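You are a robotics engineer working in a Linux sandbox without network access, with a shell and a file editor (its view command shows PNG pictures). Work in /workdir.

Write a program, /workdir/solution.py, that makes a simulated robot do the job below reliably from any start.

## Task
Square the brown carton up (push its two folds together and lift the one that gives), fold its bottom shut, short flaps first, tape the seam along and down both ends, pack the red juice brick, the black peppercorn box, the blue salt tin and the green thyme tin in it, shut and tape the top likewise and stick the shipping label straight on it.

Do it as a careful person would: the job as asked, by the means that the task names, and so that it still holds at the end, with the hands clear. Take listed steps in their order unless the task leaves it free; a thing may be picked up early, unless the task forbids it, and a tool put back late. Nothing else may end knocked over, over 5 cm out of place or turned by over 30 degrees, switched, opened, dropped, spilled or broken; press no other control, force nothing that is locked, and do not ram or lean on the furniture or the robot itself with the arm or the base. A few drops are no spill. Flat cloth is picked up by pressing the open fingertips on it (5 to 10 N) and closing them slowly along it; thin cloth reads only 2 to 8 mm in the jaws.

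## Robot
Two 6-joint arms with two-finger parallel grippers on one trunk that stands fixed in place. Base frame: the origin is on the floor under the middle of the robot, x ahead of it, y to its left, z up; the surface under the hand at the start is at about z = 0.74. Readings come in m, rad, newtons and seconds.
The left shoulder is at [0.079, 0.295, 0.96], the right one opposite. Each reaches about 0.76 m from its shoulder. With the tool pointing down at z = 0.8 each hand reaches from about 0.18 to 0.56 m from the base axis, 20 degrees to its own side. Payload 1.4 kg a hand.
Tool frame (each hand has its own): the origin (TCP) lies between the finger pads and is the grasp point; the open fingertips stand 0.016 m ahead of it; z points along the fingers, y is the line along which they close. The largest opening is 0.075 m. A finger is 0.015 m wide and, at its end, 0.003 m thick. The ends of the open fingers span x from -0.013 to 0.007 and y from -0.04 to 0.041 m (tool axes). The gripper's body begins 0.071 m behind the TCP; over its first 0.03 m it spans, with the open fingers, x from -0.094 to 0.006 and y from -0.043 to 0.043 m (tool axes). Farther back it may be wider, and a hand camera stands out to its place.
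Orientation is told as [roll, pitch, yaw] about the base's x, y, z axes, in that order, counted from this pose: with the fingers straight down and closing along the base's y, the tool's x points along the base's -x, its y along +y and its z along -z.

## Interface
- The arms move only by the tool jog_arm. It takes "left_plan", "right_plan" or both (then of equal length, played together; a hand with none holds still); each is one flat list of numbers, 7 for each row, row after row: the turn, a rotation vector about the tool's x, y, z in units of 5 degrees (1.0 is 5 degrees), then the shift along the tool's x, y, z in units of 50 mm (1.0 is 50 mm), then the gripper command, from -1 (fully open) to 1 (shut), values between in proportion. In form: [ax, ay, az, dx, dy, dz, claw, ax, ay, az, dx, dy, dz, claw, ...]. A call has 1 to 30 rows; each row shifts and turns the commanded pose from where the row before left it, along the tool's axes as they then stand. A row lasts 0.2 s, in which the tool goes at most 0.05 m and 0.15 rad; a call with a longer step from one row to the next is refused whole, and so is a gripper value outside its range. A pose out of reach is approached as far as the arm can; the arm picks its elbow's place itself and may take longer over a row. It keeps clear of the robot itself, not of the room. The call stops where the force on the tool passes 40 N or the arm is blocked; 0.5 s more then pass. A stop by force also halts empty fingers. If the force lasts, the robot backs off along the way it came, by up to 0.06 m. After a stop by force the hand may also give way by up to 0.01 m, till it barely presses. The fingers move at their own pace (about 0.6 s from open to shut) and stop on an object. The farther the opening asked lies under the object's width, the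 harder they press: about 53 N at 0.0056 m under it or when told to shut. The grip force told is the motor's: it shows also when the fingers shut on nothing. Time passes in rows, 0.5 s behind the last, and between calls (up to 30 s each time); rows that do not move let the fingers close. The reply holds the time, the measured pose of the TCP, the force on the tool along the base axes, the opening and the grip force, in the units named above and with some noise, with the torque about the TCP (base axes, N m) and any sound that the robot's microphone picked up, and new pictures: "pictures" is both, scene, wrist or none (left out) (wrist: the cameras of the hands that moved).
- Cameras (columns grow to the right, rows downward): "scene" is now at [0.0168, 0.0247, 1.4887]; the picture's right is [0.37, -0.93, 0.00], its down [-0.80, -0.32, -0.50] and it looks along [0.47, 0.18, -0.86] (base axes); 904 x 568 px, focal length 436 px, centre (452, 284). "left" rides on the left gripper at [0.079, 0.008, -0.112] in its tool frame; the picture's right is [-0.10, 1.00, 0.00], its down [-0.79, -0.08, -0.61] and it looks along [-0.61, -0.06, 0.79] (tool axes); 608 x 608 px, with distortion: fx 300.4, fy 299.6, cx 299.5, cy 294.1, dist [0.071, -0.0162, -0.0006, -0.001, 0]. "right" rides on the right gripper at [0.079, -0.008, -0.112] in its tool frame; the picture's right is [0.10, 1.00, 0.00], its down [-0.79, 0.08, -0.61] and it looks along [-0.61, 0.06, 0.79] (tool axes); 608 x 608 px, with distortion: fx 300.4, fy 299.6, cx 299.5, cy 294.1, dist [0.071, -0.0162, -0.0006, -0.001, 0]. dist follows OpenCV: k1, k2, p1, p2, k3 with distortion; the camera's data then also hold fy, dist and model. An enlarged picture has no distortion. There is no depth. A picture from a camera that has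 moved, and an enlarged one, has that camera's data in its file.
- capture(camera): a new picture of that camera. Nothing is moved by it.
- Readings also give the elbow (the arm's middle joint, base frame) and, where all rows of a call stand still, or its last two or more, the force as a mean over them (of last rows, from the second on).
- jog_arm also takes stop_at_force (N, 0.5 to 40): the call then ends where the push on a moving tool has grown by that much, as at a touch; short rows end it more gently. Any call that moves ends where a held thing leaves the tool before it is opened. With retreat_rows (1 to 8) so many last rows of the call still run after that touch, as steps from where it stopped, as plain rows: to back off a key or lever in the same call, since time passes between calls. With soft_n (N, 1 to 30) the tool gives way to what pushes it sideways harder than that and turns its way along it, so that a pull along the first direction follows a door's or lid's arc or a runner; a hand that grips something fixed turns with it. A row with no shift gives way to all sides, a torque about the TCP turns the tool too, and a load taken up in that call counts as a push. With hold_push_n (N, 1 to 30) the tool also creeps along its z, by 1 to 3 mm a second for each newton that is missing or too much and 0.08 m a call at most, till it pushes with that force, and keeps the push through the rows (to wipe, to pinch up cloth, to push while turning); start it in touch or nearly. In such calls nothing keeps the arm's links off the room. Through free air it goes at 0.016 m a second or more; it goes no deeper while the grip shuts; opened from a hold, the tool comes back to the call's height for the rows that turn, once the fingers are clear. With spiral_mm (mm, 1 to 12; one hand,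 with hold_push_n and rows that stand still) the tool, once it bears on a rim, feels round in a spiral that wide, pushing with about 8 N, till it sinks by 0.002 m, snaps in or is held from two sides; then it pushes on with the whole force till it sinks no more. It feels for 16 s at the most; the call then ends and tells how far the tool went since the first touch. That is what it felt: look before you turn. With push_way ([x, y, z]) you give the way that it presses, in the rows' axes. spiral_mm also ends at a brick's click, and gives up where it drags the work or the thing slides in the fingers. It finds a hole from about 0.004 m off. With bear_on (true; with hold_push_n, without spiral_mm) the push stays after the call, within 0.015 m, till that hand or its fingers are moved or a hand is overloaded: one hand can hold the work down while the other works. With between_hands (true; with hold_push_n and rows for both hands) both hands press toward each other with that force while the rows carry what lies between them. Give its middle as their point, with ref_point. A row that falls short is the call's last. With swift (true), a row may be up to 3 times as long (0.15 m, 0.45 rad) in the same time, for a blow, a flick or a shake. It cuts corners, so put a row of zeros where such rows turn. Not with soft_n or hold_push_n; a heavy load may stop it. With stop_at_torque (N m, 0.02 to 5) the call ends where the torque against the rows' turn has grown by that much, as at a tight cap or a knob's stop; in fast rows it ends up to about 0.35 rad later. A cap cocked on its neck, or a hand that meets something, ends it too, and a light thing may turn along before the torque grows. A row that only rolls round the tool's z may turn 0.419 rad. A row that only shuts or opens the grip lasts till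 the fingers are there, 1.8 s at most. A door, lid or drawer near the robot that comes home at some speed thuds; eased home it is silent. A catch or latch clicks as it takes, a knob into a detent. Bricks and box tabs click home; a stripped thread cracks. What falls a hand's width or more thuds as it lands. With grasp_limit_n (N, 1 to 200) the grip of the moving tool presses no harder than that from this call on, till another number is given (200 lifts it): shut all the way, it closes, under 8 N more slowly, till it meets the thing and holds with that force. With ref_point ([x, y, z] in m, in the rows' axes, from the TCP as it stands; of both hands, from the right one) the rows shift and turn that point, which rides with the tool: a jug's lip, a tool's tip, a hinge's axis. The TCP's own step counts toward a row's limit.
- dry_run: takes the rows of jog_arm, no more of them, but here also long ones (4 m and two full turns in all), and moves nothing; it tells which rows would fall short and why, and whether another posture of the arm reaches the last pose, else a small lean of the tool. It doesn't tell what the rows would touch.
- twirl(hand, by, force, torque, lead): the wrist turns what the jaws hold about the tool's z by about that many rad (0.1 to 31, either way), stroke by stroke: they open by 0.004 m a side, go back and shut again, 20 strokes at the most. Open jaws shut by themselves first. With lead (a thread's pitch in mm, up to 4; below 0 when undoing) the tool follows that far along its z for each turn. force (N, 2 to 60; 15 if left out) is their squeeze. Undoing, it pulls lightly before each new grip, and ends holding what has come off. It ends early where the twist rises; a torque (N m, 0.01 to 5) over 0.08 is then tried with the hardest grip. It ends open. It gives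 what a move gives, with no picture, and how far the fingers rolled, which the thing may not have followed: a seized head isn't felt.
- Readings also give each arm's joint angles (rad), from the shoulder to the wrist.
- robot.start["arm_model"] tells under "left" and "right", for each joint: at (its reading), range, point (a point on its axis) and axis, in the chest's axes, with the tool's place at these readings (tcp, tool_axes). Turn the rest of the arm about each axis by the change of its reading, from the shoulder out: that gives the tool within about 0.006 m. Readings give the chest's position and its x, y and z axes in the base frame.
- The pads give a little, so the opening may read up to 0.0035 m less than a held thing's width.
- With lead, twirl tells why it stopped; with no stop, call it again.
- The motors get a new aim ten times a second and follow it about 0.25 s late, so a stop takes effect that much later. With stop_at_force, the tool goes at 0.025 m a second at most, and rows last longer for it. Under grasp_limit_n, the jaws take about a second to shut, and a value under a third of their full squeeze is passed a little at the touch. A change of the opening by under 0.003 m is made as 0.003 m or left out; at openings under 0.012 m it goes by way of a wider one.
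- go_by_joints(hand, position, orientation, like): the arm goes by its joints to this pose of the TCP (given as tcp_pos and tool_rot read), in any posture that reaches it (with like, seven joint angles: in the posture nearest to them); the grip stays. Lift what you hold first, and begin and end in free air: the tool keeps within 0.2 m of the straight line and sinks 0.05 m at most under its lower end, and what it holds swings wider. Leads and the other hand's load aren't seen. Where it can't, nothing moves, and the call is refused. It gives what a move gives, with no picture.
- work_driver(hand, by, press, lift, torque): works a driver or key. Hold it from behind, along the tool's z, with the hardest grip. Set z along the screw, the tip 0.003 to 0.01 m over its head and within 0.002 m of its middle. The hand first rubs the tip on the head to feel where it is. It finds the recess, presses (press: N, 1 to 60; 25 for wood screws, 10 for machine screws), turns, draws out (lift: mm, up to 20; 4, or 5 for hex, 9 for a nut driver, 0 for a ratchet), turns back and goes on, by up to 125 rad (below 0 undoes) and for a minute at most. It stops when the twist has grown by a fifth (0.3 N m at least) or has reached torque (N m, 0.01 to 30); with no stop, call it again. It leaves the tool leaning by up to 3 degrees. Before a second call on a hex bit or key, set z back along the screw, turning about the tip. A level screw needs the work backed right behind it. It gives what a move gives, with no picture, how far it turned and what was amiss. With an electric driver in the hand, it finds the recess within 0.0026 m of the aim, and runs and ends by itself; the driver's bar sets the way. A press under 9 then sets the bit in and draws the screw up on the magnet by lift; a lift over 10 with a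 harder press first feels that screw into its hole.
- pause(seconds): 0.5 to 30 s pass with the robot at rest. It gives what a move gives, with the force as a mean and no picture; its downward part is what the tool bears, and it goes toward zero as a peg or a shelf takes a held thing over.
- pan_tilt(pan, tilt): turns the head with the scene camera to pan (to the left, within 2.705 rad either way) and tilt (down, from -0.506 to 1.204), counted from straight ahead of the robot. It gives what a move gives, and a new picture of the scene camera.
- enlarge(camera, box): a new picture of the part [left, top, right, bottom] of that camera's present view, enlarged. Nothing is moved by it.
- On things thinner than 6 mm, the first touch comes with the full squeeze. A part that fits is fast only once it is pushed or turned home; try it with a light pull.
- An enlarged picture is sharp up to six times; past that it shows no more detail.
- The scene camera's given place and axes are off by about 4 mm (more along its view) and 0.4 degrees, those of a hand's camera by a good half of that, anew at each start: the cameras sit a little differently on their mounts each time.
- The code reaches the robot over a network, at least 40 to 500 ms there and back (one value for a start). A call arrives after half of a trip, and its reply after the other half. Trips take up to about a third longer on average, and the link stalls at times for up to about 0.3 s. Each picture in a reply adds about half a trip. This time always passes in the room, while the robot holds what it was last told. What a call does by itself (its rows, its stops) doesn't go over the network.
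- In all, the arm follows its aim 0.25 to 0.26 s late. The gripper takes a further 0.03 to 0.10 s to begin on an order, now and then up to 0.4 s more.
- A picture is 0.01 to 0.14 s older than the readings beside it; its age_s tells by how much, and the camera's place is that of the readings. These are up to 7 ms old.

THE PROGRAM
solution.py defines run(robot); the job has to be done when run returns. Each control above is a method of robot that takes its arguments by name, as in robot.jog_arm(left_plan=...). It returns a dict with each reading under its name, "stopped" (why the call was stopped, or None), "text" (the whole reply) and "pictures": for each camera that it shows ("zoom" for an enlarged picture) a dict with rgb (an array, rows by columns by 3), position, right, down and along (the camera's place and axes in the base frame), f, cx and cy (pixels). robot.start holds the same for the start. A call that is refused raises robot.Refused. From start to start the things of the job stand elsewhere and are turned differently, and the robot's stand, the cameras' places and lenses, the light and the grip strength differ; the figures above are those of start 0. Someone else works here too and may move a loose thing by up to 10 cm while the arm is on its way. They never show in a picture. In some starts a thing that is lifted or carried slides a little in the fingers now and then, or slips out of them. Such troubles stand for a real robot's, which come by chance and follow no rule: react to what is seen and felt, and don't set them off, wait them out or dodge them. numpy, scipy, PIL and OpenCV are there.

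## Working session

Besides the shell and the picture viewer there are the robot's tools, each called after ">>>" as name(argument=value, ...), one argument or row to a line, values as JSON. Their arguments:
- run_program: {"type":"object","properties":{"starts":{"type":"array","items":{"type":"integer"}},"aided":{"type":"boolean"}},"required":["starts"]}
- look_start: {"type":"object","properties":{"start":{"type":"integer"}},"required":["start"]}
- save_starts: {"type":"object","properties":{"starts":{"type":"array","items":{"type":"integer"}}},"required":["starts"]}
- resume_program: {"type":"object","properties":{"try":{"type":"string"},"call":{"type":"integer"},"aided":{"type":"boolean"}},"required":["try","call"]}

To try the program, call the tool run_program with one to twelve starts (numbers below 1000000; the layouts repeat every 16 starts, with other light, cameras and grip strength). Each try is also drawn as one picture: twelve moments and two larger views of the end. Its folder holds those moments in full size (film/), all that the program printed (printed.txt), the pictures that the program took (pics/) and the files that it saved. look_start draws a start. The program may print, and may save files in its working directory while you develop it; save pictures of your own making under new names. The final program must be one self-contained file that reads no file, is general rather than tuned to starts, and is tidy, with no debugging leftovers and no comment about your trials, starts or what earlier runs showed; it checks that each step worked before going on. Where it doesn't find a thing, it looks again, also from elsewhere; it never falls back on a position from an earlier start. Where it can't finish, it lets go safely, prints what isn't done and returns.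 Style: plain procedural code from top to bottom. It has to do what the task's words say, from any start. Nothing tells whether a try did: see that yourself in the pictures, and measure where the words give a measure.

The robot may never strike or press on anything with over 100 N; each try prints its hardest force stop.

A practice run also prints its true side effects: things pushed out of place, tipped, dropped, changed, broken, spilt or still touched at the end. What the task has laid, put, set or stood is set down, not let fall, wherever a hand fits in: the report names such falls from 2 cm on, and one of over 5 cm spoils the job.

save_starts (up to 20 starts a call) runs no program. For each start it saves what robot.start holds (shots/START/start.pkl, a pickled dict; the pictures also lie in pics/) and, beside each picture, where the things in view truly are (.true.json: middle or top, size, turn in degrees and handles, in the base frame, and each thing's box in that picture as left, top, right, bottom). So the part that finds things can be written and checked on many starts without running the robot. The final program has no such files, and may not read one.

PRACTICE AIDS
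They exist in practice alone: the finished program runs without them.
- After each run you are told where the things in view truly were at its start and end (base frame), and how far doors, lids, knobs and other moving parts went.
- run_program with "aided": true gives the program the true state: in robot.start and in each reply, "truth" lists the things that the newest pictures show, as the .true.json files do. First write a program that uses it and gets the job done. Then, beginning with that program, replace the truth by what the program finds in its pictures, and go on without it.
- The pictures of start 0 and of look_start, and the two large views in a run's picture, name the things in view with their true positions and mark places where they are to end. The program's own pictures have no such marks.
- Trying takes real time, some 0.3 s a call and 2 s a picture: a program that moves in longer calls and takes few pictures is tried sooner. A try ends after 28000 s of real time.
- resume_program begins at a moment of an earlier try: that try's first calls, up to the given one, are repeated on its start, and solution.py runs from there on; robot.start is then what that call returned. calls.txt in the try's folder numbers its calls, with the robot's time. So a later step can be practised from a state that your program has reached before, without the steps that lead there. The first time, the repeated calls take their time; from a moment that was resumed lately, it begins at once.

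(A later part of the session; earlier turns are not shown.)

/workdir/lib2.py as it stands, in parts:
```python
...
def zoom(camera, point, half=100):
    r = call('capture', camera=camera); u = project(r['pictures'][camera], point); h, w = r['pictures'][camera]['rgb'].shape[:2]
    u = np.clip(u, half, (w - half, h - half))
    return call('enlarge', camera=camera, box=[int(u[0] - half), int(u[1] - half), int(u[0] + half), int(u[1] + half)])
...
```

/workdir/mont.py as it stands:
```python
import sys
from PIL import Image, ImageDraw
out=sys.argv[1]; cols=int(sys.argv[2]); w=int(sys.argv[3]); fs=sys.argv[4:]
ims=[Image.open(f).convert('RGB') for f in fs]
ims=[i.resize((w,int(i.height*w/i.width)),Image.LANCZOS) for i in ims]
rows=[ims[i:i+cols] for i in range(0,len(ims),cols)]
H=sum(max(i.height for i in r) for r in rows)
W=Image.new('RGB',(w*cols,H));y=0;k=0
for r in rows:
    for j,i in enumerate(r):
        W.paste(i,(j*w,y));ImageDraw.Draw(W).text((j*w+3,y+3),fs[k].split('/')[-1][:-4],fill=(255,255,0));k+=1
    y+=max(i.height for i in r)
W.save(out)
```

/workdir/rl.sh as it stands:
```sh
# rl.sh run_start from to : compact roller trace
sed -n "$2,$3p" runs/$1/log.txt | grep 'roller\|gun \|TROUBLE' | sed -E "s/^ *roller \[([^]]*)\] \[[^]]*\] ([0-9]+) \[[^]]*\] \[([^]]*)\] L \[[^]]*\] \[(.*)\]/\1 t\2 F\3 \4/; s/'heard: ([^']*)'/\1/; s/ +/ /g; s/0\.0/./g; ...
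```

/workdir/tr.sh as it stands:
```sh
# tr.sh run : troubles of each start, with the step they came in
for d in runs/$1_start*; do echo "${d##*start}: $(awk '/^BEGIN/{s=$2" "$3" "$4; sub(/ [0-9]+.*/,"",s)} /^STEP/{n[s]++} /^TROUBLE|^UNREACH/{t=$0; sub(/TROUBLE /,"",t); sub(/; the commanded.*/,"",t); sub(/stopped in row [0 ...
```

```bash
cd /workdir && cp -r src old/src_102 && sh tr.sh 102
```

```text
48: [packing] 1119:the blue salt tin does not get to the bottom| 1121:the blue salt tin does not get to the bottom| 1159:the blue salt tin does not get to the bottom| 1161:the blue salt tin does not get to the bottom| 1199:the blue salt tin does not get to the bottom| 1201:the blue salt tin does not get to the bottom| 1239:the blue salt tin does not get to the bottom| 1241:the blue salt tin does not get to the bottom| 1254:the blue salt tin does not get to the bottom| 
49: [taping the bottom] 749:the roller is stuck| 778:the flap is not in the hand| 802:the flap is not in the hand| 826:the flap is not in the hand| 844:the hands cannot reach that| 850:the hands cannot reach that| [turning the carton] 1082:the hands cannot reach that| 1093:the hands cannot reach that| 1105:the hands cannot reach that| 1111:the hands cannot reach that| 
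51: [packing] 1056:(left hand): the held thing left the tool| 1111:the black peppercorn box does not get to the bottom| 1113:the black peppercorn box does not get to the bottom| 1148:(left hand): the held thing left the tool| 1197:the black peppercorn box does not get to the bottom| 1199:the black peppercorn box does not get to the bottom| 1217:the black peppercorn box does not get to the bottom| 
52: [squaring the carton] 293:the walls do not give| [folding the top] 1316:(right hand): the force on the tool passed its limit| 
53: 
54: [taping the top] 1999:the check after it failed| 
55: [squaring the carton] 256:the flap is not in the hand| 353:UNREACHABLE left [-0.8197  1.4306  0.2359  1.094   0| 412:(left hand): the force on the tool passed its limit | [turning the carton] 1163:the flap is not in the hand| 1188:the flap is not in the hand| 1212:the flap is not in the hand| 1237:the flap is not in the hand| 1255:the carton cannot be made out| 
58: [squaring the carton] 258:(left hand): the force on the tool passed its limit | [taping the top] 2185:the check after it failed| 
59: [folding the top] 1161:the flap is not in the hand| 1205:the flap is not in the hand| 1222:the flap is not in the hand| 1240:the flap is not in the hand| 1252:the flap is not in the hand| 
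60: [folding the bottom] 484:the flap is not in the hand| 562:the flap is not in the hand| 637:the flap is not in the hand| [packing] 1251:(left hand): the held thing left the tool| [taping the top] 1728:the tape has torn| 2229:the check after it failed| 
61: [taping the bottom] 716:(right hand): the held thing left the tool| [packing] 989:the black peppercorn box is not in the hand| [folding the top] 1411:(right hand): the force on the tool passed its limit| [taping the top] 2157:the check after it failed| 
62: [packing] 988:the black peppercorn box is not in the hand| 1056:the black peppercorn box is not where it was| 1081:(left hand): the held thing left the tool| 1110:the black peppercorn box is not where it was| 1122:the black peppercorn box is not where it was| 
```

```bash
cd /workdir && for s in 54 58 61; do echo "== $s"; awk '/BEGIN taping the top/,0' runs/102_start$s/log.txt | grep -E -A1 "shares|measured|TROUBLE|STEP|^ *(rip|snap)" | grep -v '^--\|^#\|chose' | cut -c1-200 | head -30; done
```

```text
== 54
STEP placed_step 713 1316
STEP <lambda> 713 1316
  shares [0.9  0.89]
  == measured 0.90 front wall err [-1. -1. -0.] K [ 0.436 -0.027  0.795] long axis 159.8 skew 90.0 [[90, 90, 90, 90], [48, 87, 42, 87]]
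   T  ([0.464, 0.046, 0.795], -20.0, 90) btf:47
 rip rip rip rip rip rip rip rip rip rip rip rip rip rip rip rip rip rip, snap, rip
  shares [0.74 0.73]
  == measured 0.78 front wall err None K [ 0.436 -0.026  0.795] long axis 159.7 skew 90.0 [[90, 90, 90, 90], [88, 90, 45, 90]]
   T  None 
STEP placed_step 803 1477
 rip rip rip rip rip rip rip rip rip rip rip rip rip rip rip rip rip rip, snap, rip
  shares [0.74 0.81]
  == measured 0.81 front wall err None K [ 0.436 -0.026  0.795] long axis 159.4 skew 90.0 [[90, 90, 90, 90], [83, 90, 48, 90]]
   T  None 
STEP placed_step 879 1611
 rip rip rip rip rip rip rip rip rip rip rip rip rip rip rip rip rip rip, snap, rip
  shares [0.74 0.83]
  == measured 0.83 front wall err None K [ 0.436 -0.025  0.795] long axis 159.1 skew 90.0 [[90, 90, 90, 90], [82, 89, 54, 89]]
   T  None 
STEP placed_step 956 1747
 rip rip rip rip rip rip rip rip rip rip rip rip rip rip rip rip rip
  shares [0.73 0.87]
  == measured 0.87 front wall err [-1. -0. -0.] K [ 0.436 -0.025  0.795] long axis 158.9 skew 90.0 [[90, 90, 90, 90], [82, 89, 75, 89]]
   T  ([0.465, 0.047, 0.795], -21.0, 90) 
TROUBLE the check after it failed
== 58
STEP placed_step 813 1445
STEP <lambda> 813 1445
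  shares [0.84 0.84]
  == measured 0.84 front wall err [-6.  1. -0.] K [ 0.434 -0.043  0.795] long axis -19.8 skew 90.0 [[90, 90, 90, 90], [42, 86, 43, 86]]
   T  ([0.414, -0.116, 0.795], 160.0, 90) ftf:46
 rip rip rip rip rip rip rip rip rip rip rip rip rip rip rip rip rip
  shares [0.68 0.46]
  == measured 0.72 front wall err [-5.  1. -0.] K [ 0.434 -0.043  0.795] long axis -19.8 skew 90.0 [[90, 90, 90, 90], [45, 90, 86, 90]]
   T  ([0.413, -0.116, 0.795], 160.0, 90) ftf:90
STEP placed_step 909 1604
 rip rip rip rip rip rip rip rip rip rip rip rip rip rip rip rip rip
  shares [0.67 0.73]
  == measured 0.75 front wall err [-6.  1. -0.] K [ 0.434 -0.042  0.795] long axis -20.2 skew 90.0 [[90, 90, 90, 90], [45, 90, 83, 90]]
   T  ([0.413, -0.115, 0.795], 160.0, 90) ftf:90
STEP placed_step 988 1745
 rip rip rip rip rip rip rip rip rip rip rip rip rip rip rip rip rip
  shares [0.67 0.76]
  == measured 0.76 front wall err [-6.  2. -0.] K [ 0.434 -0.042  0.795] long axis -20.5 skew 90.0 [[90, 90, 90, 90], [48, 90, 83, 90]]
   T  ([0.413, -0.115, 0.795], 159.0, 90) ftf:90
STEP placed_step 1076 1897
 rip rip rip rip rip rip rip rip rip rip rip rip rip rip rip rip rip rip snap, rip
  shares [0.68 0.76]
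  == measured 0.76 front wall err [-6.  1. -0.] K [ 0.435 -0.041  0.795] long axis -20.9 skew 90.0 [[90, 90, 90, 90], [53, 90, 83, 90]]
   T  ([0.413, -0.114, 0.795], 159.0, 90) ftf:90
TROUBLE the check after it failed
== 61
STEP placed_step 791 1206
STEP <lambda> 791 1206
  shares [0.83 0.82]
  == measured 0.83 front wall err [-5.  3. -0.] K [ 0.435 -0.046  0.795] long axis -20.4 skew 90.0 [[90, 90, 90, 90], [42, 87, 50, 87]]
   T  ([0.413, -0.121, 0.795], 159.0, 90) ftf:46
STEP carry_gun 806 1227
  search 1 price 0.02
 rip rip rip rip rip rip rip rip rip rip rip rip rip
  shares [0.68 0.67]
  == measured 0.68 front wall err [-5.  3. -0.] K [ 0.435 -0.044  0.795] long axis -21.4 skew 90.0 [[90, 90, 90, 90], [41, 88, 55, 88]]
   T  ([0.412, -0.119, 0.795], 158.0, 90) ftf:90
STEP placed_step 902 1364
 rip rip rip rip rip rip rip rip rip rip rip rip rip rip rip
  shares [0.69 0.68]
  == measured 0.70 front wall err [-5.  4. -0.] K [ 0.435 -0.044  0.795] long axis -21.7 skew 90.0 [[90, 90, 90, 90], [41, 88, 60, 88]]
   T  ([0.412, -0.119, 0.795], 158.0, 90) ftf:90
STEP placed_step 981 1481
 rip rip rip rip rip rip rip rip rip rip rip rip rip rip rip rip, snap, rip
  shares [0.69 0.77]
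  == measured 0.77 front wall err [-5.  4. -0.] K [ 0.436 -0.043  0.795] long axis -22.1 skew 90.0 [[90, 90, 90, 90], [43, 89, 81, 89]]
   T  ([0.412, -0.118, 0.795], 158.0, 90) ftf:90
STEP placed_step 1058 1602
 rip rip rip rip rip rip rip rip rip rip rip rip rip rip rip rip, snap, rip
  shares [0.69 0.75]
  == measured 0.75 front wall err [-5.  4. -0.] K [ 0.436 -0.042  0.795] long axis -22.4 skew 90.0 [[90, 90, 90, 90], [44, 89, 82, 89]]
   T  ([0.412, -0.117, 0.795], 157.0, 90) ftf:90
TROUBLE the check after it failed
```

```bash
cd /workdir && ls runs/102_start54/fit_8*.jpg runs/102_start58/fit_9*.jpg runs/102_start61/fit_9*.jpg; cat src/b_see.py
```

```text
runs/102_start54/fit_802.jpg
runs/102_start54/fit_804_gun.jpg
runs/102_start54/fit_806_gun.jpg
runs/102_start54/fit_878.jpg
runs/102_start54/fit_880_gun.jpg
runs/102_start54/fit_882_gun.jpg
runs/102_start58/fit_908.jpg
runs/102_start58/fit_910_gun.jpg
runs/102_start58/fit_913_gun.jpg
runs/102_start58/fit_915_gun.jpg
runs/102_start58/fit_987.jpg
runs/102_start58/fit_989_gun.jpg
runs/102_start58/fit_992_gun.jpg
runs/102_start58/fit_998_gun.jpg
runs/102_start61/fit_901.jpg
runs/102_start61/fit_903_gun.jpg
runs/102_start61/fit_905_gun.jpg
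runs/102_start61/fit_980.jpg
runs/102_start61/fit_982_gun.jpg
runs/102_start61/fit_984_gun.jpg
# ---- pictures
CYLINDER = np.array([level(a * D) + z * Z for a in range(0, 360, 20) for z in (-1, 1)])
HUES = {'white': V(0, 0, 0.2), 'bright': V(0.4, 0.4, 0.2), 'grey': V(-0.9, 0, 1.2), 'red': V(0.18, -0.24, 0), 'green': V(-0.16, 0.38, -0.32), 'blue': V(-0.36, 0, 0.28)}
def solids(boxes, form=CORNERS): return [(T, form * half) for T, half in boxes]
def camera_frame(p): return frame(Rotation.from_matrix(np.column_stack([p['right'], p['down'], p['along']])).as_matrix(), p['position'])
def picture(p):
    """A picture freed of distortion, with its camera's frame and matrix."""
    M = np.array([[p['f'], 0, p['cx']], [0, p.get('fy', p['f']), p['cy']], [0, 0, 1]]); rgb = np.asarray(p['rgb'], np.uint8)
    if 'dist' in p: rgb = cv2.undistort(rgb, M, np.array(p['dist'], float))
    return {'rgb': rgb.astype(np.float32), 'T': camera_frame(p), 'M': M, 'hidden': np.zeros(rgb.shape[:2], np.uint8)}
def pixel(pic, P, T=None):
    p = at(inv(pic['T'] if T is None else T), P) @ pic['M'].T
    return p[..., :2] / np.maximum(p[..., 2:], 1e-3)
def sample(image, uv, border=0):
    uv = np.asarray(np.clip(uv, -1e4, 1e4), np.float32); flat = uv.reshape(len(uv), -1, 2)
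    return cv2.remap(image, flat[..., 0], flat[..., 1], cv2.INTER_LINEAR, borderValue=border).reshape(uv.shape[:-1] + image.shape[2:])
def paint(pic, bodies):
    """The mask of what these convex bodies cover."""
    mask = np.zeros(pic['hidden'].shape, np.uint8)
    for T, points in bodies:
        P = at(T, points); P = P[at(inv(pic['T']), P)[:, 2] > 0.01]
        if len(P): cv2.fillConvexPoly(mask, cv2.convexHull(np.clip(pixel(pic, P) * 8, -1e5, 1e5).astype(np.int32)), 1, shift=3)
    return mask
def hide(pic, P, r):
    """Mark what these balls hide."""
    for c, radius in zip(at(inv(pic['T']), P), r):
        if c[2] < 0.3 * norm(c) or norm(c) < 1.05 * radius: continue
        rim = (c + CYLINDER[::2, :2] @ axes(c, Y)[:, :2].T * radius / np.sqrt(1 - radius ** 2 / dot(c, c))) @ pic['M'].T
        if rim[:, 2].min() > 0.002: cv2.fillConvexPoly(pic['hidden'], (rim[:, :2] / rim[:, 2:]).astype(np.int32), 1)
def view(camera, p):
    """A picture with its camera's corrected place, and what the robot itself hides in it."""
    pic = picture(p); pic['told'] = pic['T']
    if camera == 'scene': pic['T'] = pic['T'] @ nudge(S['head'])
    else:
        pic['q'] = joints(camera); pic['T'] = pose(camera) @ inv(reading(camera)) @ pic['T'] @ nudge(S['fix'][camera][18:])
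        pic['hidden'][max(0, int(p['cy'] + 0.42 * p['f'])):] = 1
    for hand in HANDS:
        P, r = balls(hand, joints(hand), opening(hand)); n = 2 * len(FINGER) if hand == camera else None
        hide(pic, P[:n], r[:n] + (0.003 if hand == camera else 0.008))
        if hand != camera: hide(pic, BASE[hand] + np.outer((-0.04, 0.02, 0.08), Z), [0.055] * 3)
    for T, half in S['things']['plate']: pic['hidden'] |= paint(pic, [(T, GRID * (half + 0.004) + z * half * Z) for z in (-1, 1)])
    pic['hidden'][:5] = pic['hidden'][-5:] = pic['hidden'][:, :5] = pic['hidden'][:, -5:] = 1
    return pic
def look(camera): return view(camera, call('capture', camera=camera)['pictures'][camera])
def turn_head(pan, tilt=1.0):
    pic = view('scene', call('pan_tilt', pan=pan, tilt=tilt)['pictures']['scene']); S['eye'] = {k: pic[k] for k in ('T', 'M')}
    return pic
def close_up(point, half):
    """A picture from the head, enlarged to this many metres round the point."""
    size = V(*S['size']); r = half * S['eye']['M'][0, 0] / norm(point - S['eye']['T'][:3, 3])
    if (np.abs(pixel(S['eye'], point) - size / 2) + r > size / 2).any(): turn_head(heading(point))
    r = size * min(r / size[1], 0.5)
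    u = np.clip(pixel(S['eye'], point), r, size - r)
    return view('scene', call('enlarge', camera='scene', box=[int(a) for a in np.r_[u - r, u + r]])['pictures']['zoom'])
def tone(pic, name):
    """How strongly each pixel shows this colour; the print on the items is filled in."""
    if name not in pic:
        c = cv2.GaussianBlur(pic['rgb'], (0, 0), 0.8) + 10; size = int(0.006 * pic['M'][0, 0] / (pic['T'][2, 3] - TABLE)) * 2 + 1
        image = np.float32(-0.2 * np.log(c.max(-1)) if name == 'black' else c @ V(1, 0, -1) / c.sum(-1) if name == 'brown' else np.log(c) @ HUES[name])
        pic[name] = image if name in ('brown', 'white', 'bright', 'grey') else cv2.morphologyEx(image, cv2.MORPH_CLOSE, cv2.getStructuringElement(cv2.MORPH_ELLIPSE, (size, size)))
    return pic[name]
def outline(pic, bodies, step=4):
    """Points on the bodies' common outline: whose they are, where on it, the outward direction in the picture, and their pixels."""
    whose, local, normal, uv = [], [], [], []
    for k, (T, points) in enumerate(bodies):
        c = pixel(pic, at(T, points)); ring = cv2.convexHull(c.astype(np.float32), returnPoints=False)[:, 0]
        for i, j in zip(ring, np.roll(ring, -1)):
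            n = min(int(norm(c[j] - c[i]) / step + 0.5), 150)
            if not n: continue
            p = points[i] + (points[j] - points[i]) * ((np.arange(n) + 0.5) / n)[:, None]
            whose += [k] * n; local.append(p); uv.append(pixel(pic, at(T, p))); normal += [unit((c[j] - c[i])[::-1] * (1, -1))] * n
    if not whose: return np.zeros(0, int), np.zeros((0, 3)), np.zeros((0, 2)), np.zeros((0, 2))
    whose, local, normal, uv = np.array(whose), np.vstack(local), np.array(normal), np.vstack(uv)
    mask = paint(pic, bodies); rim = cv2.findContours(cv2.morphologyEx(mask, cv2.MORPH_CLOSE, np.ones((7, 7))), cv2.RETR_EXTERNAL, cv2.CHAIN_APPROX_SIMPLE)[0]
    mask = cv2.drawContours(mask, rim, -1, 1, cv2.FILLED).astype(np.float32)
    free = (sample(mask, uv + 2 * normal) + sample(mask, uv + 6 * normal) < 0.3) & (sample(mask, uv - 4 * normal) > 0.5)
    return whose[free], local[free], normal[free], uv[free]
def edges(pic, image, uv, normal, reach):
    """Where, along each normal, the image steps down; by how much; and whether that line is in plain view."""
    w = max(2, reach // 4); t = np.arange(-reach - w, reach + w + 1.0)
    lines = uv[:, None] + t[:, None] * normal[:, None]
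    run = np.cumsum(sample(image, lines), 1)
    fall = (2 * run[:, w:-w] - run[:, :-2 * w] - run[:, 2 * w:]) / w
    i = (fall * np.exp(-0.3 * (t[w:-w] / reach) ** 2))[:, 1:-1].argmax(1) + 1; k = np.arange(len(uv))
    a, b, c = fall[k, i - 1], fall[k, i], fall[k, i + 1]
    off = t[w + i] + 0.5 + np.clip(0.5 * (a - c) / np.minimum(a - 2 * b + c, -1e-6), -1, 1)
    return off, b, sample(pic['hidden'].astype(np.float32), lines, 1).max(1) < 0.5
def solve(misfit, x, spread, scale, times=3):
    """Robust least squares with a pull toward zero; spread is each unknown's likely size."""
    for _ in range(times):
        r = misfit(x); J = np.column_stack([misfit(x + 1e-3 * s * e) - r for s, e in zip(spread, np.eye(len(x)))]) / 1e-3
        w = 1 / (1 + (r / scale) ** 2) ** 2 / scale ** 2
        x = x - spread * np.linalg.solve(J.T @ (J * w[:, None]) + np.eye(len(x)), J.T @ (w * r) + x / spread)
    return x
def fit_outline(pics, colour, shape, x, spread, reaches, camera=lambda x, pic: pic['T'], part=0.85):
    """Fit the unknowns x so that the outline of the bodies shape(x) lies on the edges of this colour; gives the share of it that does."""
    for reach in reaches:
        seen, strength, bodies, count, whole = [], [], shape(x), 0, 0
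        for pic in pics:
            moved = dict(pic, T=camera(x, pic)); whose, local, normal, uv = outline(moved, bodies)
            if not len(uv): continue
            off, fall, clear = edges(pic, tone(pic, colour), uv, normal, reach); ok = clear & (fall > 0.03); count += clear.sum(); whole = max(whole, len(uv))
            seen.append((pic, whose[ok], local[ok], normal[ok], dot(uv[ok], normal[ok]) + off[ok])); strength += list(np.minimum(fall[ok] / 0.07, 1))
        if count < 12: return x, 0
        def misfit(x):
            T = np.array([b[0] for b in shape(x)])
            return np.concatenate([dot(pixel(pic, (T[k, :3, :3] @ p[..., None])[..., 0] + T[k, :3, 3], camera(x, pic)), n) - goal for pic, k, p, n, goal in seen])
        x = solve(misfit, x, spread, reach / 2.5)
    return x, dot(np.abs(misfit(x)) < reach / 2, strength) / max(count, part * whole)
def slid(T, x):
    """A frame turned about the upright through its origin by x[2], and shifted by x[0] and x[1]."""
    return frame(rz(x[2]) @ T[:3, :3], T[:3, 3] + V(x[0], x[1], 0))
def scan(pics, colour, plates, spots, turns, margin):
    """The few frames, at these spots and turns, in which this colour best steps down across the rims of these plates."""
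    rim = GRID[np.abs(GRID).max(1) > 0.99]; rim = np.vstack([rim, rim * np.where(np.abs(rim) < 1, 0.6, 1)])
    inner, outer = [np.vstack([at(T, rim * np.maximum(half + m, half / 4)) for T, half in plates]) for m in (-margin, margin)]
    score, seen = np.zeros((2, len(turns), len(spots)))
    for pic in pics:
        image = np.where(pic['hidden'], np.nan, cv2.GaussianBlur(tone(pic, colour), (0, 0), 1.5)).astype(np.float32)
        for k, turn in enumerate(turns):
            a, b = [sample(image, pixel(pic, spots[:, None] + P @ rz(turn).T), np.nan) for P in (inner, outer)]
            score[k] += np.nan_to_num(np.clip(a - b, -0.05, 0.3)).sum(1); seen[k] += np.isfinite(a - b).sum(1)
    best = []; score /= np.sqrt(seen + 1)
    for _ in range(3):
        k, i = np.unravel_index(score.argmax(), score.shape); best.append(frame(rz(turns[k]), spots[i])); score[:, norm(spots - spots[i]) < 5 * margin] = -1
    return best
def refine(pics, colour, bodies, T, slack, part=0.85):
    """The frame near T in which the outline of these bodies fits the pictures, and the share of it that does."""
    pixels = max(pic['M'][0, 0] / norm(pic['T'][:3, 3] - T[:3, 3]) for pic in pics); size = max(norm(at(B, points)).max() for B, points in bodies)
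    x, share = fit_outline(pics, colour, lambda x: [(slid(T, x) @ B, points) for B, points in bodies], np.zeros(3), V(slack, slack, slack / size) * 2, np.geomspace(max(slack * pixels, 6), max(0.004 * pixels, 4), 4).astype(int), part=part)
    return slid(T, x), share
def spread_over(T, half, step):
    """Points that cover this level rectangle."""
    return at(T, np.array(list(itertools.product(np.arange(-half[0], half[0], step), np.arange(-half[1], half[1], step), [0]))))
```

```bash
cd /workdir && python mont.py /tmp/m.png 3 600 runs/102_start54/fit_802.jpg runs/102_start58/fit_908.jpg runs/102_start61/fit_901.jpg && ls runs/102_start54/pics | tail -30 | head -12; grep -n -E "enlarge" runs/102_start54/calls.txt | tail -12 | cut -c1-120
```

```text
753_zoom.json
753_zoom.png
754_scene.json
754_scene.png
767_zoom.json
767_zoom.png
768_scene.json
768_scene.png
769_zoom.json
769_zoom.png
771_right.json
771_right.png
643:643 1190.2 s enlarge
682:682 1261.5 s enlarge
712:712 1316.7 s enlarge
726:726 1343.5 s enlarge
728:728 1344.8 s enlarge
802:802 1477.6 s enlarge
804:804 1479.6 s enlarge
878:878 1611.4 s enlarge
880:880 1612.9 s enlarge
955:955 1747.5 s enlarge
957:957 1749.0 s enlarge
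1031:1031 1882.1 s enlarge
```

View /tmp/m.png

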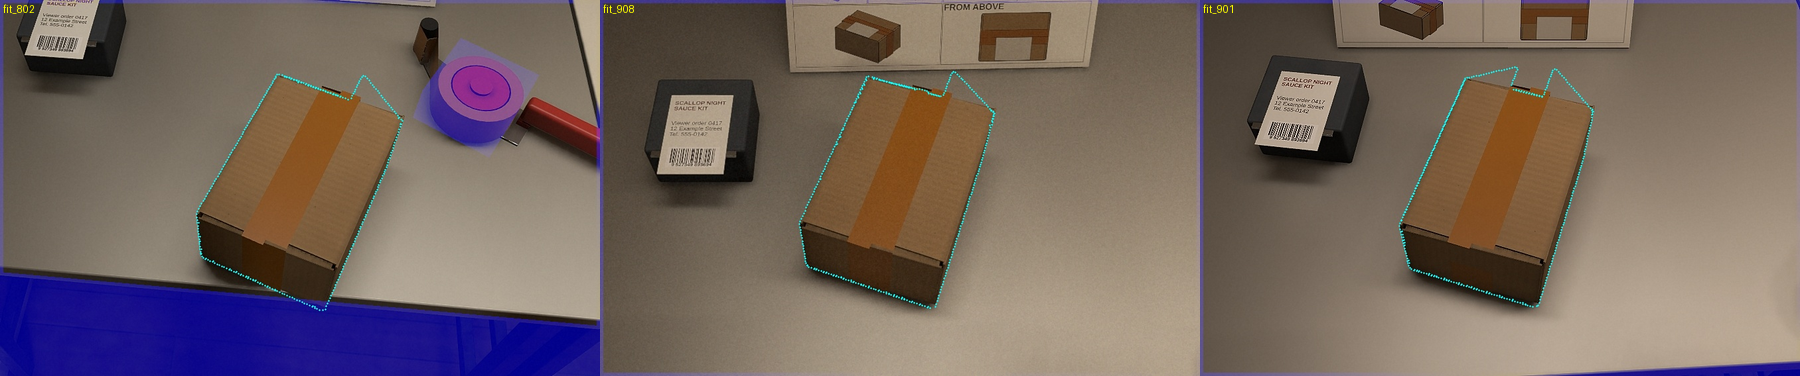

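```bash
cd /workdir && cat o.py; cat > t1.py <<'EOF'
import cv2, numpy as np, glob, json, sys
ims=[]
for run,n in (('102_start54',802),('102_start58',908),('102_start61',901)):
    im=cv2.imread('runs/%s/fit_%03d.jpg'%(run,n))
    # find the zoom picture that matches
    best=min(glob.glob('runs/%s/pics/*zoom.png'%run),key=lambda f:(lambda z:np.abs(z.astype(float)[...,1:]-im[...,1:]).mean() if z.shape==im.shape else 1e9)(cv2.imread(f)))
    z=cv2.imread(best)[...,::-1].astype(np.float32);c=cv2.GaussianBlur(z,(0,0),0.8)+10
    t=c@np.array([1,0,-1])/c.sum(-1);print(best,np.percentile(t,[5,25,50,75,95]))
    g=np.uint8(np.clip(t/0.5,0,1)*255);ims.append(cv2.applyColorMap(g,cv2.COLORMAP_TURBO))
cv2.imwrite('/tmp/m.png',cv2.resize(np.hstack(ims),None,fx=0.66,fy=0.66))
EOF
python t1.py
```

```text
# offline helper: from o import *; load('082_start10','surveyed'); p=pic(file)
import json,glob,time,sys,pickle,re
for f in sorted(glob.glob('src/*.py')): exec(compile(open(f).read(),f,'exec'),globals())
def P(*a): print(*a)
def load(run,name):
    s,t=pickle.loads(pickle.load(open(sorted(glob.glob('runs/'+run+'*'))[0]+'/marks.pkl','rb'))[name]);S.update(s);TR.clear();TR.update(t)
def joints(h): return S['aim'][h]
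def pic(f):
    p=json.load(open(f[:-4]+'.json'));p={k:(np.array(v) if isinstance(v,list) else v) for k,v in p.items()};p['rgb']=cv2.imread(f)[:,:,::-1].copy();p=picture(p)
    if 'zoom' in f or 'scene' in f: p['T']=p['T']@nudge(S.get('head',np.zeros(6)))
    return p
runs/102_start54/pics/844_zoom.png [0.05363349 0.06323662 0.07301725 0.19978073 0.35219356]
runs/102_start58/pics/952_zoom.png [0.07011623 0.07850451 0.08878791 0.09954454 0.24805594]
runs/102_start61/pics/943_zoom.png [0.06573165 0.07461376 0.08298972 0.09060378 0.2354873 ]
```

View /tmp/m.png

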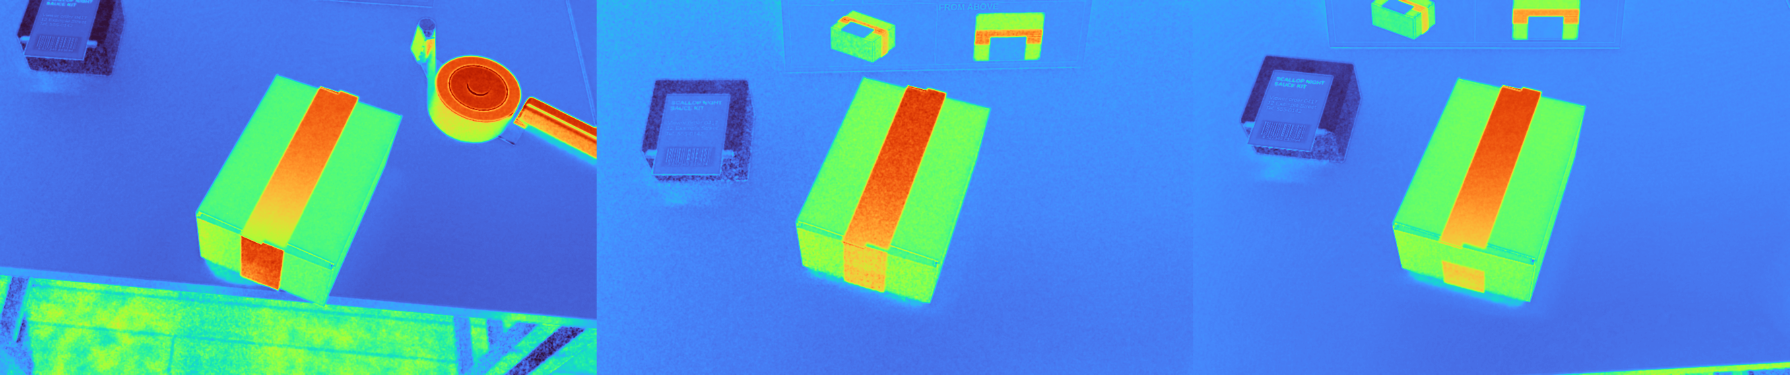

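```bash
cd /workdir && grep -n "BEGIN taping the top" runs/102_start61/log.txt; n=$(grep -n "BEGIN taping the top" runs/102_start61/log.txt | cut -d: -f1); sh rl.sh 102_start61 $n $((n+190)) 3500; echo; n=$(grep -n "BEGIN taping the top" runs/102_start58/log.txt | cut -d: -f1); sh rl.sh 102_start58 $n $((n+190)) 3500; cat src/c_find.py | head -60
```

```text
1444:BEGIN taping the top 791 1206
 at gun 0.85 [ 0.535 -0.435 0.769] 46 err [1 5 0] 1.2| gun spot [ 0.263 -0.474] 17 1 ready 1.0|STEP carry_gun 806 1227| at gun 0.86 [ 0.533 -0.441 0.769] 45 err [-1 -1 0] 0.5| gun lifted off (([ 0., -1., -2.]), 0, 2) F [-2.6 -1.6 2.5] o .218| at gun 0.79 [ 0.267 -0.472 0.769] 19 err [3 3 0] 2.0| at gun 0.90 [ 0.269 -0.472 0.769] 18 err [5 3 0] 1.1| gun lifted off (([-7., -1., -1.]), 0, 1) F [-4.8 -0.8 2.5] o .218|-0.114 -.01 -.52 t3 F4.3 1.8 1.2 rip|-0.114 -.02 -.46 t3 F4.8 1.6 2.4 |-0.114 -.02 -.39 t3 F5. 2.3 2.8 rip|-0.113 -.02 -.33 t3 F5.2 3. 3.3 |-0.113 -.02 -.25 t3 F5.4 3.1 3.4 |-0.113 -.01 -.16 t3 F5.4 2.9 3.4 rip|-0.119 -.02 -.16 t3 F0.7 0.8 2. |-0.111 .03 .08 t3 F-0. 1.7 2.9 |-0.111 .03 .13 t3 F0. 1.8 4. |-0.113 -0. .22 t3 F0.1 1.5 3.3 |-.88 .02 .1 t3 F-0.2 1.2 2.2 |-.92 0. .17 t3 F-0. 1.5 2.4 |-.82 .07 .04 t3 F-0.2 -1.1 -5.6 rip|-.68 .01 .04 t3 F 0.4 -0. -6.3 rip|-.55 -.01 .04 t3 F 0.5 0.4 -5.7 |-.55 -.01 .03 t3 F-0.1 0.7 -7.8 |-.4 -.03 .04 t3 F 0.4 1. -5.9 rip|-.19 .01 .04 t8 F-0.1 0.1 -6.8 |-.04 .01 .05 t16 F-0.1 -0.1 -6.3 rip|.1 .01 .04 t22 F-0.2 -0.3 -6.3 rip|.22 0. .05 t27 F 0.1 -0.3 -5.9 rip| .35 -0. .04 t32 F 0.5 0.5 -5.3 rip| .48 -.02 .04 t37 F 1.3 1.5 -4.5 | .63 -.01 .04 t42 F 0.4 -0. -6.2 rip|.77 .01 .05 t48 F-0.5 -1. -7.3 rip| .9 -0. .06 t52 F 1.1 0.7 -5.1 rip| .98 -.01 .06 t52 F 2.8 2.3 -4.3 | 0.127 .07 -.05 t52 F 0.2 -0.1 1.2 |0.127 0. .02 t52 F0.5 0.5 1.4 | 0.127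 0. -.19 t52 F-0.1 -0.5 0.2 | 0.109 .13 -.2 t52 F-4.5 -0.4 0.6 | 0.108 .13 -.41 t52 F-5.9 -1. -0.8 |


 at gun 0.48 [ 0.197 -0.482 0.769] 24 err [1 1 0] 1.6| at gun 0.83 [ 0.199 -0.482 0.769] 24 err [3 1 0] 1.5| at gun 0.76 [ 0.197 -0.483 0.769] 23 err [1 0 0] 0.7| gun lifted off (([-3., -0., -1.]), 0, 0) F [-4. -0.5 2.1] o .218|-0.115 -.01 -.51 t3 F4.3 1.2 0.8 rip|-0.115 -.02 -.46 t3 F4.9 1.6 2.9 |-0.114 -.03 -.39 t3 F5.1 1.8 2.9 rip|-0.115 -.03 -.34 t3 F5.3 3. 3.8 |-0.115 -.02 -.25 t3 F5.2 2.4 3.8 |-0.114 -.02 -.16 t3 F5.3 2.6 3.9 rip|-0.119 -.04 -.16 t3 F0.5 0.7 1.9 |-0.114 0. .07 t3 F0.2 2.8 3. |-0.113 .02 .17 t3 F0.1 2. 3.5 |-.9 .01 .1 t3 F-0.3 1.4 2.2 |-.91 .02 .15 t3 F-0.3 1.4 3. |-.88 .02 .06 t3 F-0.1 -0.1 -5.6 rip|-.74 -.01 .06 t3 F 0.4 -0.1 -5.8 |-.63 -.01 .06 t3 F 0.5 0.4 -5.6 rip|-.56 -.01 .07 t3 F 0.5 0.5 -5.7 |-.57 -0. .06 t3 F-0.1 0.3 -7.6 |-.43 -.01 .06 t3 F 0.4 0.2 -6. rip|-.2 -0. .06 t7 F-0.1 0.2 -6.6 rip|-.07 -.01 .06 t16 F 0.1 1. -5.4 rip| .07 -0. .05 t21 F 0.2 0.8 -5.6 rip| .19 -.01 .05 t26 F 0.5 0.8 -5.2 rip| .32 -0. .05 t31 F 0.7 1.1 -4.5 |.45 0. .05 t36 F 0.7 0.8 -4.9 rip|.56 .01 .05 t41 F 1.6 1.4 -4.5 rip|.7 .01 .04 t45 F 0.9 0.6 -5.5 rip|.83 .02 .05 t50 F 1.3 0.8 -5.3 |.93 .02 .05 t52 F 1.9 1.3 -5.2 rip|.94 .02 .05 t52 F 2.5 1.5 -5.4 | 0.124 .06 -.04 t52 F1.5 1.5 2.1 | 0.125 .01 -.22 t52 F 0.1 -0.1 1. | 0.112 .07 -.19 t52 F-5.6 -0.8 -0.5 rip| 0.111 .11 -.4 t52 F-4.3 0.9 0.6 rip| 0.111 .09 -.57 t52 F-5. 0. 0.7 rip| 0.112 .08 -.59 t44 F-2.7 1.5 1.5 snap, rip, snap, rip| 0.138 .13 -.61 t44 F2.3 2.5 2.9 |

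# ---- the things, and where they are
LENGTH, WIDTH, HEIGHT, FLAP, BOARD = 0.21, 0.15, 0.106, 0.0755, 0.0035
LABEL = V(0.114, 0.076)
ITEMS = {'red juice brick': V(0.085, 0.048, 0.036), 'blue salt tin': V(0.052, 0.052, 0.04), 'green thyme tin': V(0.046, 0.046, 0.038), 'black peppercorn box': V(0.068, 0.044, 0.03)}
def offset(*p): return frame(np.eye(3), p)
def panels(K, skew=np.pi / 2, flaps=np.zeros((2, 4))):
    """The carton's boards as boxes: 4 walls (front, left, back, right), their bottom flaps, their top flaps."""
    d = V(-np.cos(skew), np.sin(skew), 0) * WIDTH / 2
    ring = [-X * LENGTH / 2 - d, X * LENGTH / 2 - d, X * LENGTH / 2 + d, -X * LENGTH / 2 + d]
    walls, lids = [], [[], []]
    for i in range(4):
        p, q = ring[i], ring[(i + 1) % 4]; u = unit(q - p); out = V(u[1], -u[0], 0); mid = (p + q + out * BOARD) / 2; h = HEIGHT / 2 - 0.004 * (i % 2)
        walls.append(box(K @ frame(np.transpose([u, Z, out]), mid), norm(q - p), 2 * h, BOARD))
        for end, up in enumerate((-1, 1)):
            c, s = np.cos(flaps[end][i]), np.sin(flaps[end][i]); v = c * up * Z - s * out
            lids[end].append(box(K @ frame(np.transpose([u, v, c * up * out + s * Z]), mid + up * h * Z + v * FLAP / 2), norm(q - p) - 0.006, FLAP, BOARD))
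    return walls + lids[0] + lids[1]
def lying(C, skew):
    """The frame of the carton lying on its front wall. C is that wall's frame: x toward the top flaps, y toward the left fold."""
    R = C[:3, [1, 2, 0]]
    return frame(R, C[:3, 3] + BOARD * Z + R @ V(-np.cos(skew), np.sin(skew), 0) * WIDTH / 2)
TOP = box(offset(0, 0, -0.012), 0.7, 0.95, 0.024)
LEAFLET = box(frame(ry(-60 * D), (0.076, 0, 0.132)), 0.305, 0.42, 0.003)
ROLL, HANDLE = box(offset(0.0345, 0.0075, 0), 0.108, 0.108, 0.048), box(offset(-0.089, -0.017, 0), 0.125, 0.019, 0.028)
SHEET = box(offset(0, -WIDTH / 2, 0.005), HEIGHT + 2 * FLAP, LENGTH + WIDTH, 0.01)
# For each kind: its colour, its height, its plates to scan for, its bodies, the turns to try, its obstacles.
KINDS = {'table': ('grey', 0, [TOP], solids([TOP]), np.arange(-60, 61, 2.5), [box(offset(0, 0, -0.1), 4, 4, 0.2), box(offset(0, 0.625, 0), 4, 0.3, 4), box(offset(0.5, 0, 0), 0.3, 4, 4), box(offset(0, -1.005, 0), 0.7, 1, 0.085)]),
         'leaflet': ('white', 0, [LEAFLET], solids([LEAFLET]), np.arange(-30, 31, 5), [LEAFLET, box(offset(0.14, 0, 0.08), 0.1, 0.42, 0.16)]),
         'label': ('white', 0.075, [box(np.eye(4), *LABEL, 0)], solids([box(np.eye(4), *LABEL, 0.0005)]), np.arange(-60, 61, 8), [box(offset(0.026, 0, -0.0375), 0.118, 0.12, 0.075), box(offset(-0.045, 0, 0), 0.024, 0.1, 0.004)]),
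         'gun': ('brown', 0.029, [ROLL, HANDLE], solids([ROLL], CYLINDER) + solids([HANDLE]), np.arange(0, 360, 6),
                 [box(offset(0.0345, 0.0075, 0), 0.11, 0.11, 0.058), box(offset(0.12, -0.03, 0), 0.07, 0.065, 0.058), box(offset(-0.09, -0.017, 0), 0.13, 0.024, 0.034)]),
         'carton': ('brown', 0, [SHEET], solids(panels(lying(np.eye(4), 2 * D), 2 * D)), np.arange(-90, 90, 4), [SHEET])}
def item_kinds(name):
    """The ways in which an item can rest on the table, the upright one first."""
    colour, size = name.split()[0], ITEMS[name]; round_ = name.endswith('tin')
    for R in (np.eye(3), rx(90 * D), ry(90 * D))[:3 - round_]:
        whole = box(np.eye(4), *np.abs(R @ size)); turns = [0] if round_ and R[2, 2] > 0.5 else np.arange(0, 180, 15)
        yield colour, whole[1][2], [whole], solids([box(frame(R, 0 * Z), *size)], CYLINDER if round_ else CORNERS), np.array(turns), [whole]
def set_thing(name, T, kind=None):
    S['kind'][name] = kind = kind or S['kind'][name]; S['at'][name] = T = T if len(kind[4]) > 1 else offset(*T[:3, 3]); S['things'][name] = [(T @ B, half) for B, half in kind[5]]
def slots_show(pics, C):
    """How dark the slots between the flat carton's flaps are, if it lies in this frame."""
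    lines = at(C, np.array([[(x * side, LENGTH / 2 - WIDTH + y, 0.012) for y in np.arange(-0.012, 0.0121, 0.001)] for x in np.arange(0.065, 0.12, 0.005) for side in (1, -1)]))
    light = np.vstack([sample(np.where(pic['hidden'], np.nan, tone(pic, 'white')), pixel(pic, lines), np.nan) for pic in pics])
    return np.nansum(np.median(light, 1) - light.min(1)) / max(np.isfinite(light).all(1).sum(), 1)
def without_others(name, pics):
    """These pictures with the other things hidden that stand up from the table."""
    others = [b for n in S['at'] if n not in (name, 'table') for b in solids(S['things'][n])]
    return [dict(pic, hidden=pic['hidden'] | paint(pic, others)) for pic in pics]
def kinds(name): return list(item_kinds(name)) if name in ITEMS else [KINDS[name]]
def likely(kind, pics, T, half):
    """The few frames in this rectangle where a thing of this kind is most likely to be, and how far off they may be."""
    colour, height, plates, _, turns, _ = kind; margin = np.clip(max(half[1] for _, half in plates) / 8, 0.009, 0.02)
    return scan(pics, colour, plates, spread_over(frame(T[:3, :3], V(*T[:2, 3], TABLE + height)), half, margin), turns * D + heading(T[:3, 0]), margin), margin
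def find(name, pics, T, half):
    """Search this rectangle for a thing: its frame, the share of its outline that is seen to fit, and its kind."""
    best = None, 0, None; pics = without_others(name, pics); half_turn = frame(rz(np.pi), -WIDTH * Y)
    for kind in kinds(name):
        frames, margin = likely(kind, pics, T, half)
        for G, slack in itertools.product(frames + [G @ half_turn for G in frames if name == 'carton'], (1.3 * margin, 2.2 * margin)):
```

```bash
cd /workdir && sed -n 1612,1665p runs/102_start61/log.txt | grep -v '^   T' | cut -c1-220
```

```text
  roller [ 0.09  -0.     0.006] [0.091 0.    0.005] 52 [ 0.5  0.3 -6. ] [ 1.1  0.7 -5.1] L [ 0.277 -0.306  0.343] ['heard: rip']
#873 t=1318.7 r p=[0.232  0.0488 0.9989] F=[-4.9 -3.1 -4.4] o=0.0218
  roller [ 0.098 -0.001  0.006] [0.098 0.    0.006] 52 [ 1.4  0.8 -6. ] [ 2.8  2.3 -4.3] L [ 0.277 -0.306  0.343] []
#874 t=1322.1 l p=[ 0.4523 -0.0279  0.8899] F=[-0.4 -1.4 -1.2] o=0.0498
#875 t=1323.0 l p=[ 0.4547 -0.0302  0.8589] F=[-0.4 -1.7 -2. ] o=0.0498
#876 t=1325.2 l p=[ 0.4521 -0.0264  0.8475] F=[ -0.   -1.4 -15.9] o=0.0497
#877 t=1327.0 r p=[0.2027 0.0551 0.988 ] F=[1.6 1.6 0.5] o=0.0218 | l p=[ 0.4523 -0.0265  0.8475] F=[ -0.1  -1.4 -15.8] o=0.0497
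  roller [ 0.127  0.007 -0.005] [0.126 0.    0.006] 52 [0. 0. 0.] [ 0.2 -0.1  1.2] L [-0.009 -0.025 -0.004] []
#878 t=1327.7 r p=[0.2034 0.0589 0.9945] F=[-0.5 -0.8  1. ] o=0.0218 | l p=[ 0.4523 -0.0266  0.8476] F=[ -0.5  -1.5 -15.8] o=0.0497
  roller [0.127 0.    0.002] [0.126 0.    0.006] 52 [-0.2 -0.4  0.9] [0.5 0.5 1.4] L [-0.009 -0.024 -0.004] []
#879 t=1329.1 r p=[0.2033 0.0592 0.9729] F=[0.3 0.5 0.6] o=0.0218 | l p=[ 0.4523 -0.0264  0.8474] F=[ -0.3  -1.3 -15.7] o=0.0497
  roller [ 0.127  0.    -0.019] [ 0.126  0.    -0.02 ] 52 [0. 0. 0.] [-0.1 -0.5  0.2] L [-0.009 -0.025 -0.004] []
#880 t=1330.6 r p=[0.2147 0.0499 0.9676] F=[ 5.7 -0.8  0.2] o=0.0218 | l p=[ 0.4503 -0.0258  0.8478] F=[ -4.2  -0.  -14.7] o=0.0499
  roller [ 0.109  0.013 -0.02 ] [ 0.122  0.    -0.02 ] 52 [-6. -0. -0.] [-4.5 -0.4  0.6] L [-0.007 -0.024 -0.003] []
#881 t=1331.8 r p=[0.2187 0.0482 0.9493] F=[ 6.7 -0.7 -0.6] o=0.0218 | l p=[ 0.4502 -0.0258  0.8477] F=[ -4.2   0.  -14.7] o=0.0499
  roller [ 0.108  0.013 -0.041] [ 0.109  0.    -0.029] 52 [-6. -0. -2.] [-5.9 -1.  -0.8] L [-0.007 -0.024 -0.004] []
#882 t=1332.8 r p=[0.2192 0.0481 0.9318] F=[ 7.7  1.1 -0.3] o=0.0218 | l p=[ 0.4495 -0.0258  0.8473] F=[ -4.6  -0.3 -14.8] o=0.0499
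  roller [ 0.108  0.011 -0.06 ] [ 0.108  0.    -0.05 ] 52 [-6.  -0.8 -1.9] [-5.5 -1.3 -0.2] L [-0.006 -0.024 -0.004] []
 rip rip rip rip rip rip rip rip rip rip rip rip rip
#883 t=1334.2 r p=[0.2361 0.0355 0.9467] F=[ 3.6 -2.4  0.3] o=0.0218 | l p=[ 0.4506 -0.0256  0.8473] F=[ -3.2  -0.2 -15.6] o=0.0499 heard: snap, rip
  roller [ 0.108  0.012 -0.061] [ 0.108  0.011 -0.06 ] 44 [-4. -0. -0.] [-3.3  0.5  0.5] L [-0.007 -0.025 -0.004] ['heard: snap, rip']
#884 t=1335.9 r p=[0.2077 0.0425 0.9432] F=[ 1.3  1.3 -0.1] o=0.0218 | l p=[ 0.4529 -0.0259  0.848 ] F=[ -0.4  -1.3 -15.9] o=0.0499
  roller [ 0.137  0.016 -0.065] [ 0.138  0.011 -0.06 ] 44 [0. 0. 0.] [1.4 1.4 1.9] L [-0.01  -0.025 -0.003] []
#885 t=1337.5 l p=[ 0.4525 -0.0299  0.8529] F=[-0.1 -0.9 -0.8] o=0.0498
#886 t=1338.5 l p=[ 0.4511 -0.029   0.8796] F=[-0.2  0.4  1.1] o=0.0498
#887 t=1341.8 l p=[0.28   0.3358 1.1919] F=[ 0.3 -0.5 -0.2] o=0.0498
#888 t=1343.6 r p=[0.2084 0.0455 1.0395] F=[-3.3 -4.3  1.6] o=0.0218 heard: snap
#889 t=1350.5 r p=[ 0.3257 -0.4905  0.8767] F=[-0.5  0.9  0.9] o=0.0218
#890 t=1352.4 r p=[ 0.2289 -0.506   0.8317] F=[ 1.7  0.6 -1. ] o=0.0218
#891 t=1353.8 r p=[ 0.2277 -0.5042  0.7674] F=[ 2.8  0.5 -2.8] o=0.0218
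#892 t=1354.8 r p=[ 0.2316 -0.5021  0.7566] F=[ 3.3  0.4 -4. ] o=0.0218
#893 t=1355.7 r p=[ 0.2322 -0.5012  0.7555] F=[ 2.5  0.3 -3. ] o=0.0218
#894 t=1356.6 r p=[ 0.23   -0.5041  0.7524] F=[ 1.3  0.5 -1.4] o=0.0218
#895 t=1357.6 r p=[ 0.2301 -0.5033  0.7527] F=[ 1.3  0.3 -1.8] o=0.0459
#896 t=1359.2 r p=[ 0.2295 -0.4985  0.8279] F=[-1.  -0.2  2.9] o=0.0459
#897 t=1363.5 r p=[ 0.3206 -0.3731  1.1305] F=[-2.   0.2  2.6] o=0.0459
  shares [0.68 0.67]
  == measured 0.68 front wall err [-5.  3. -0.] K [ 0.435 -0.044  0.795] long axis -21.4 skew 90.0 [[90, 90, 90, 90], [41, 88, 55, 88]]
STEP placed_step 902 1364
  chose right [] 0.012 {}
  chose left [0.07, 0, 20, 180, 180] 0.015 {}
  chose left [-0.01, -0.018, 20, 90, 0] 0.015 {}
  at gun 0.79 [ 0.265 -0.472  0.769] 20 err [3 3 0] 1.7
```

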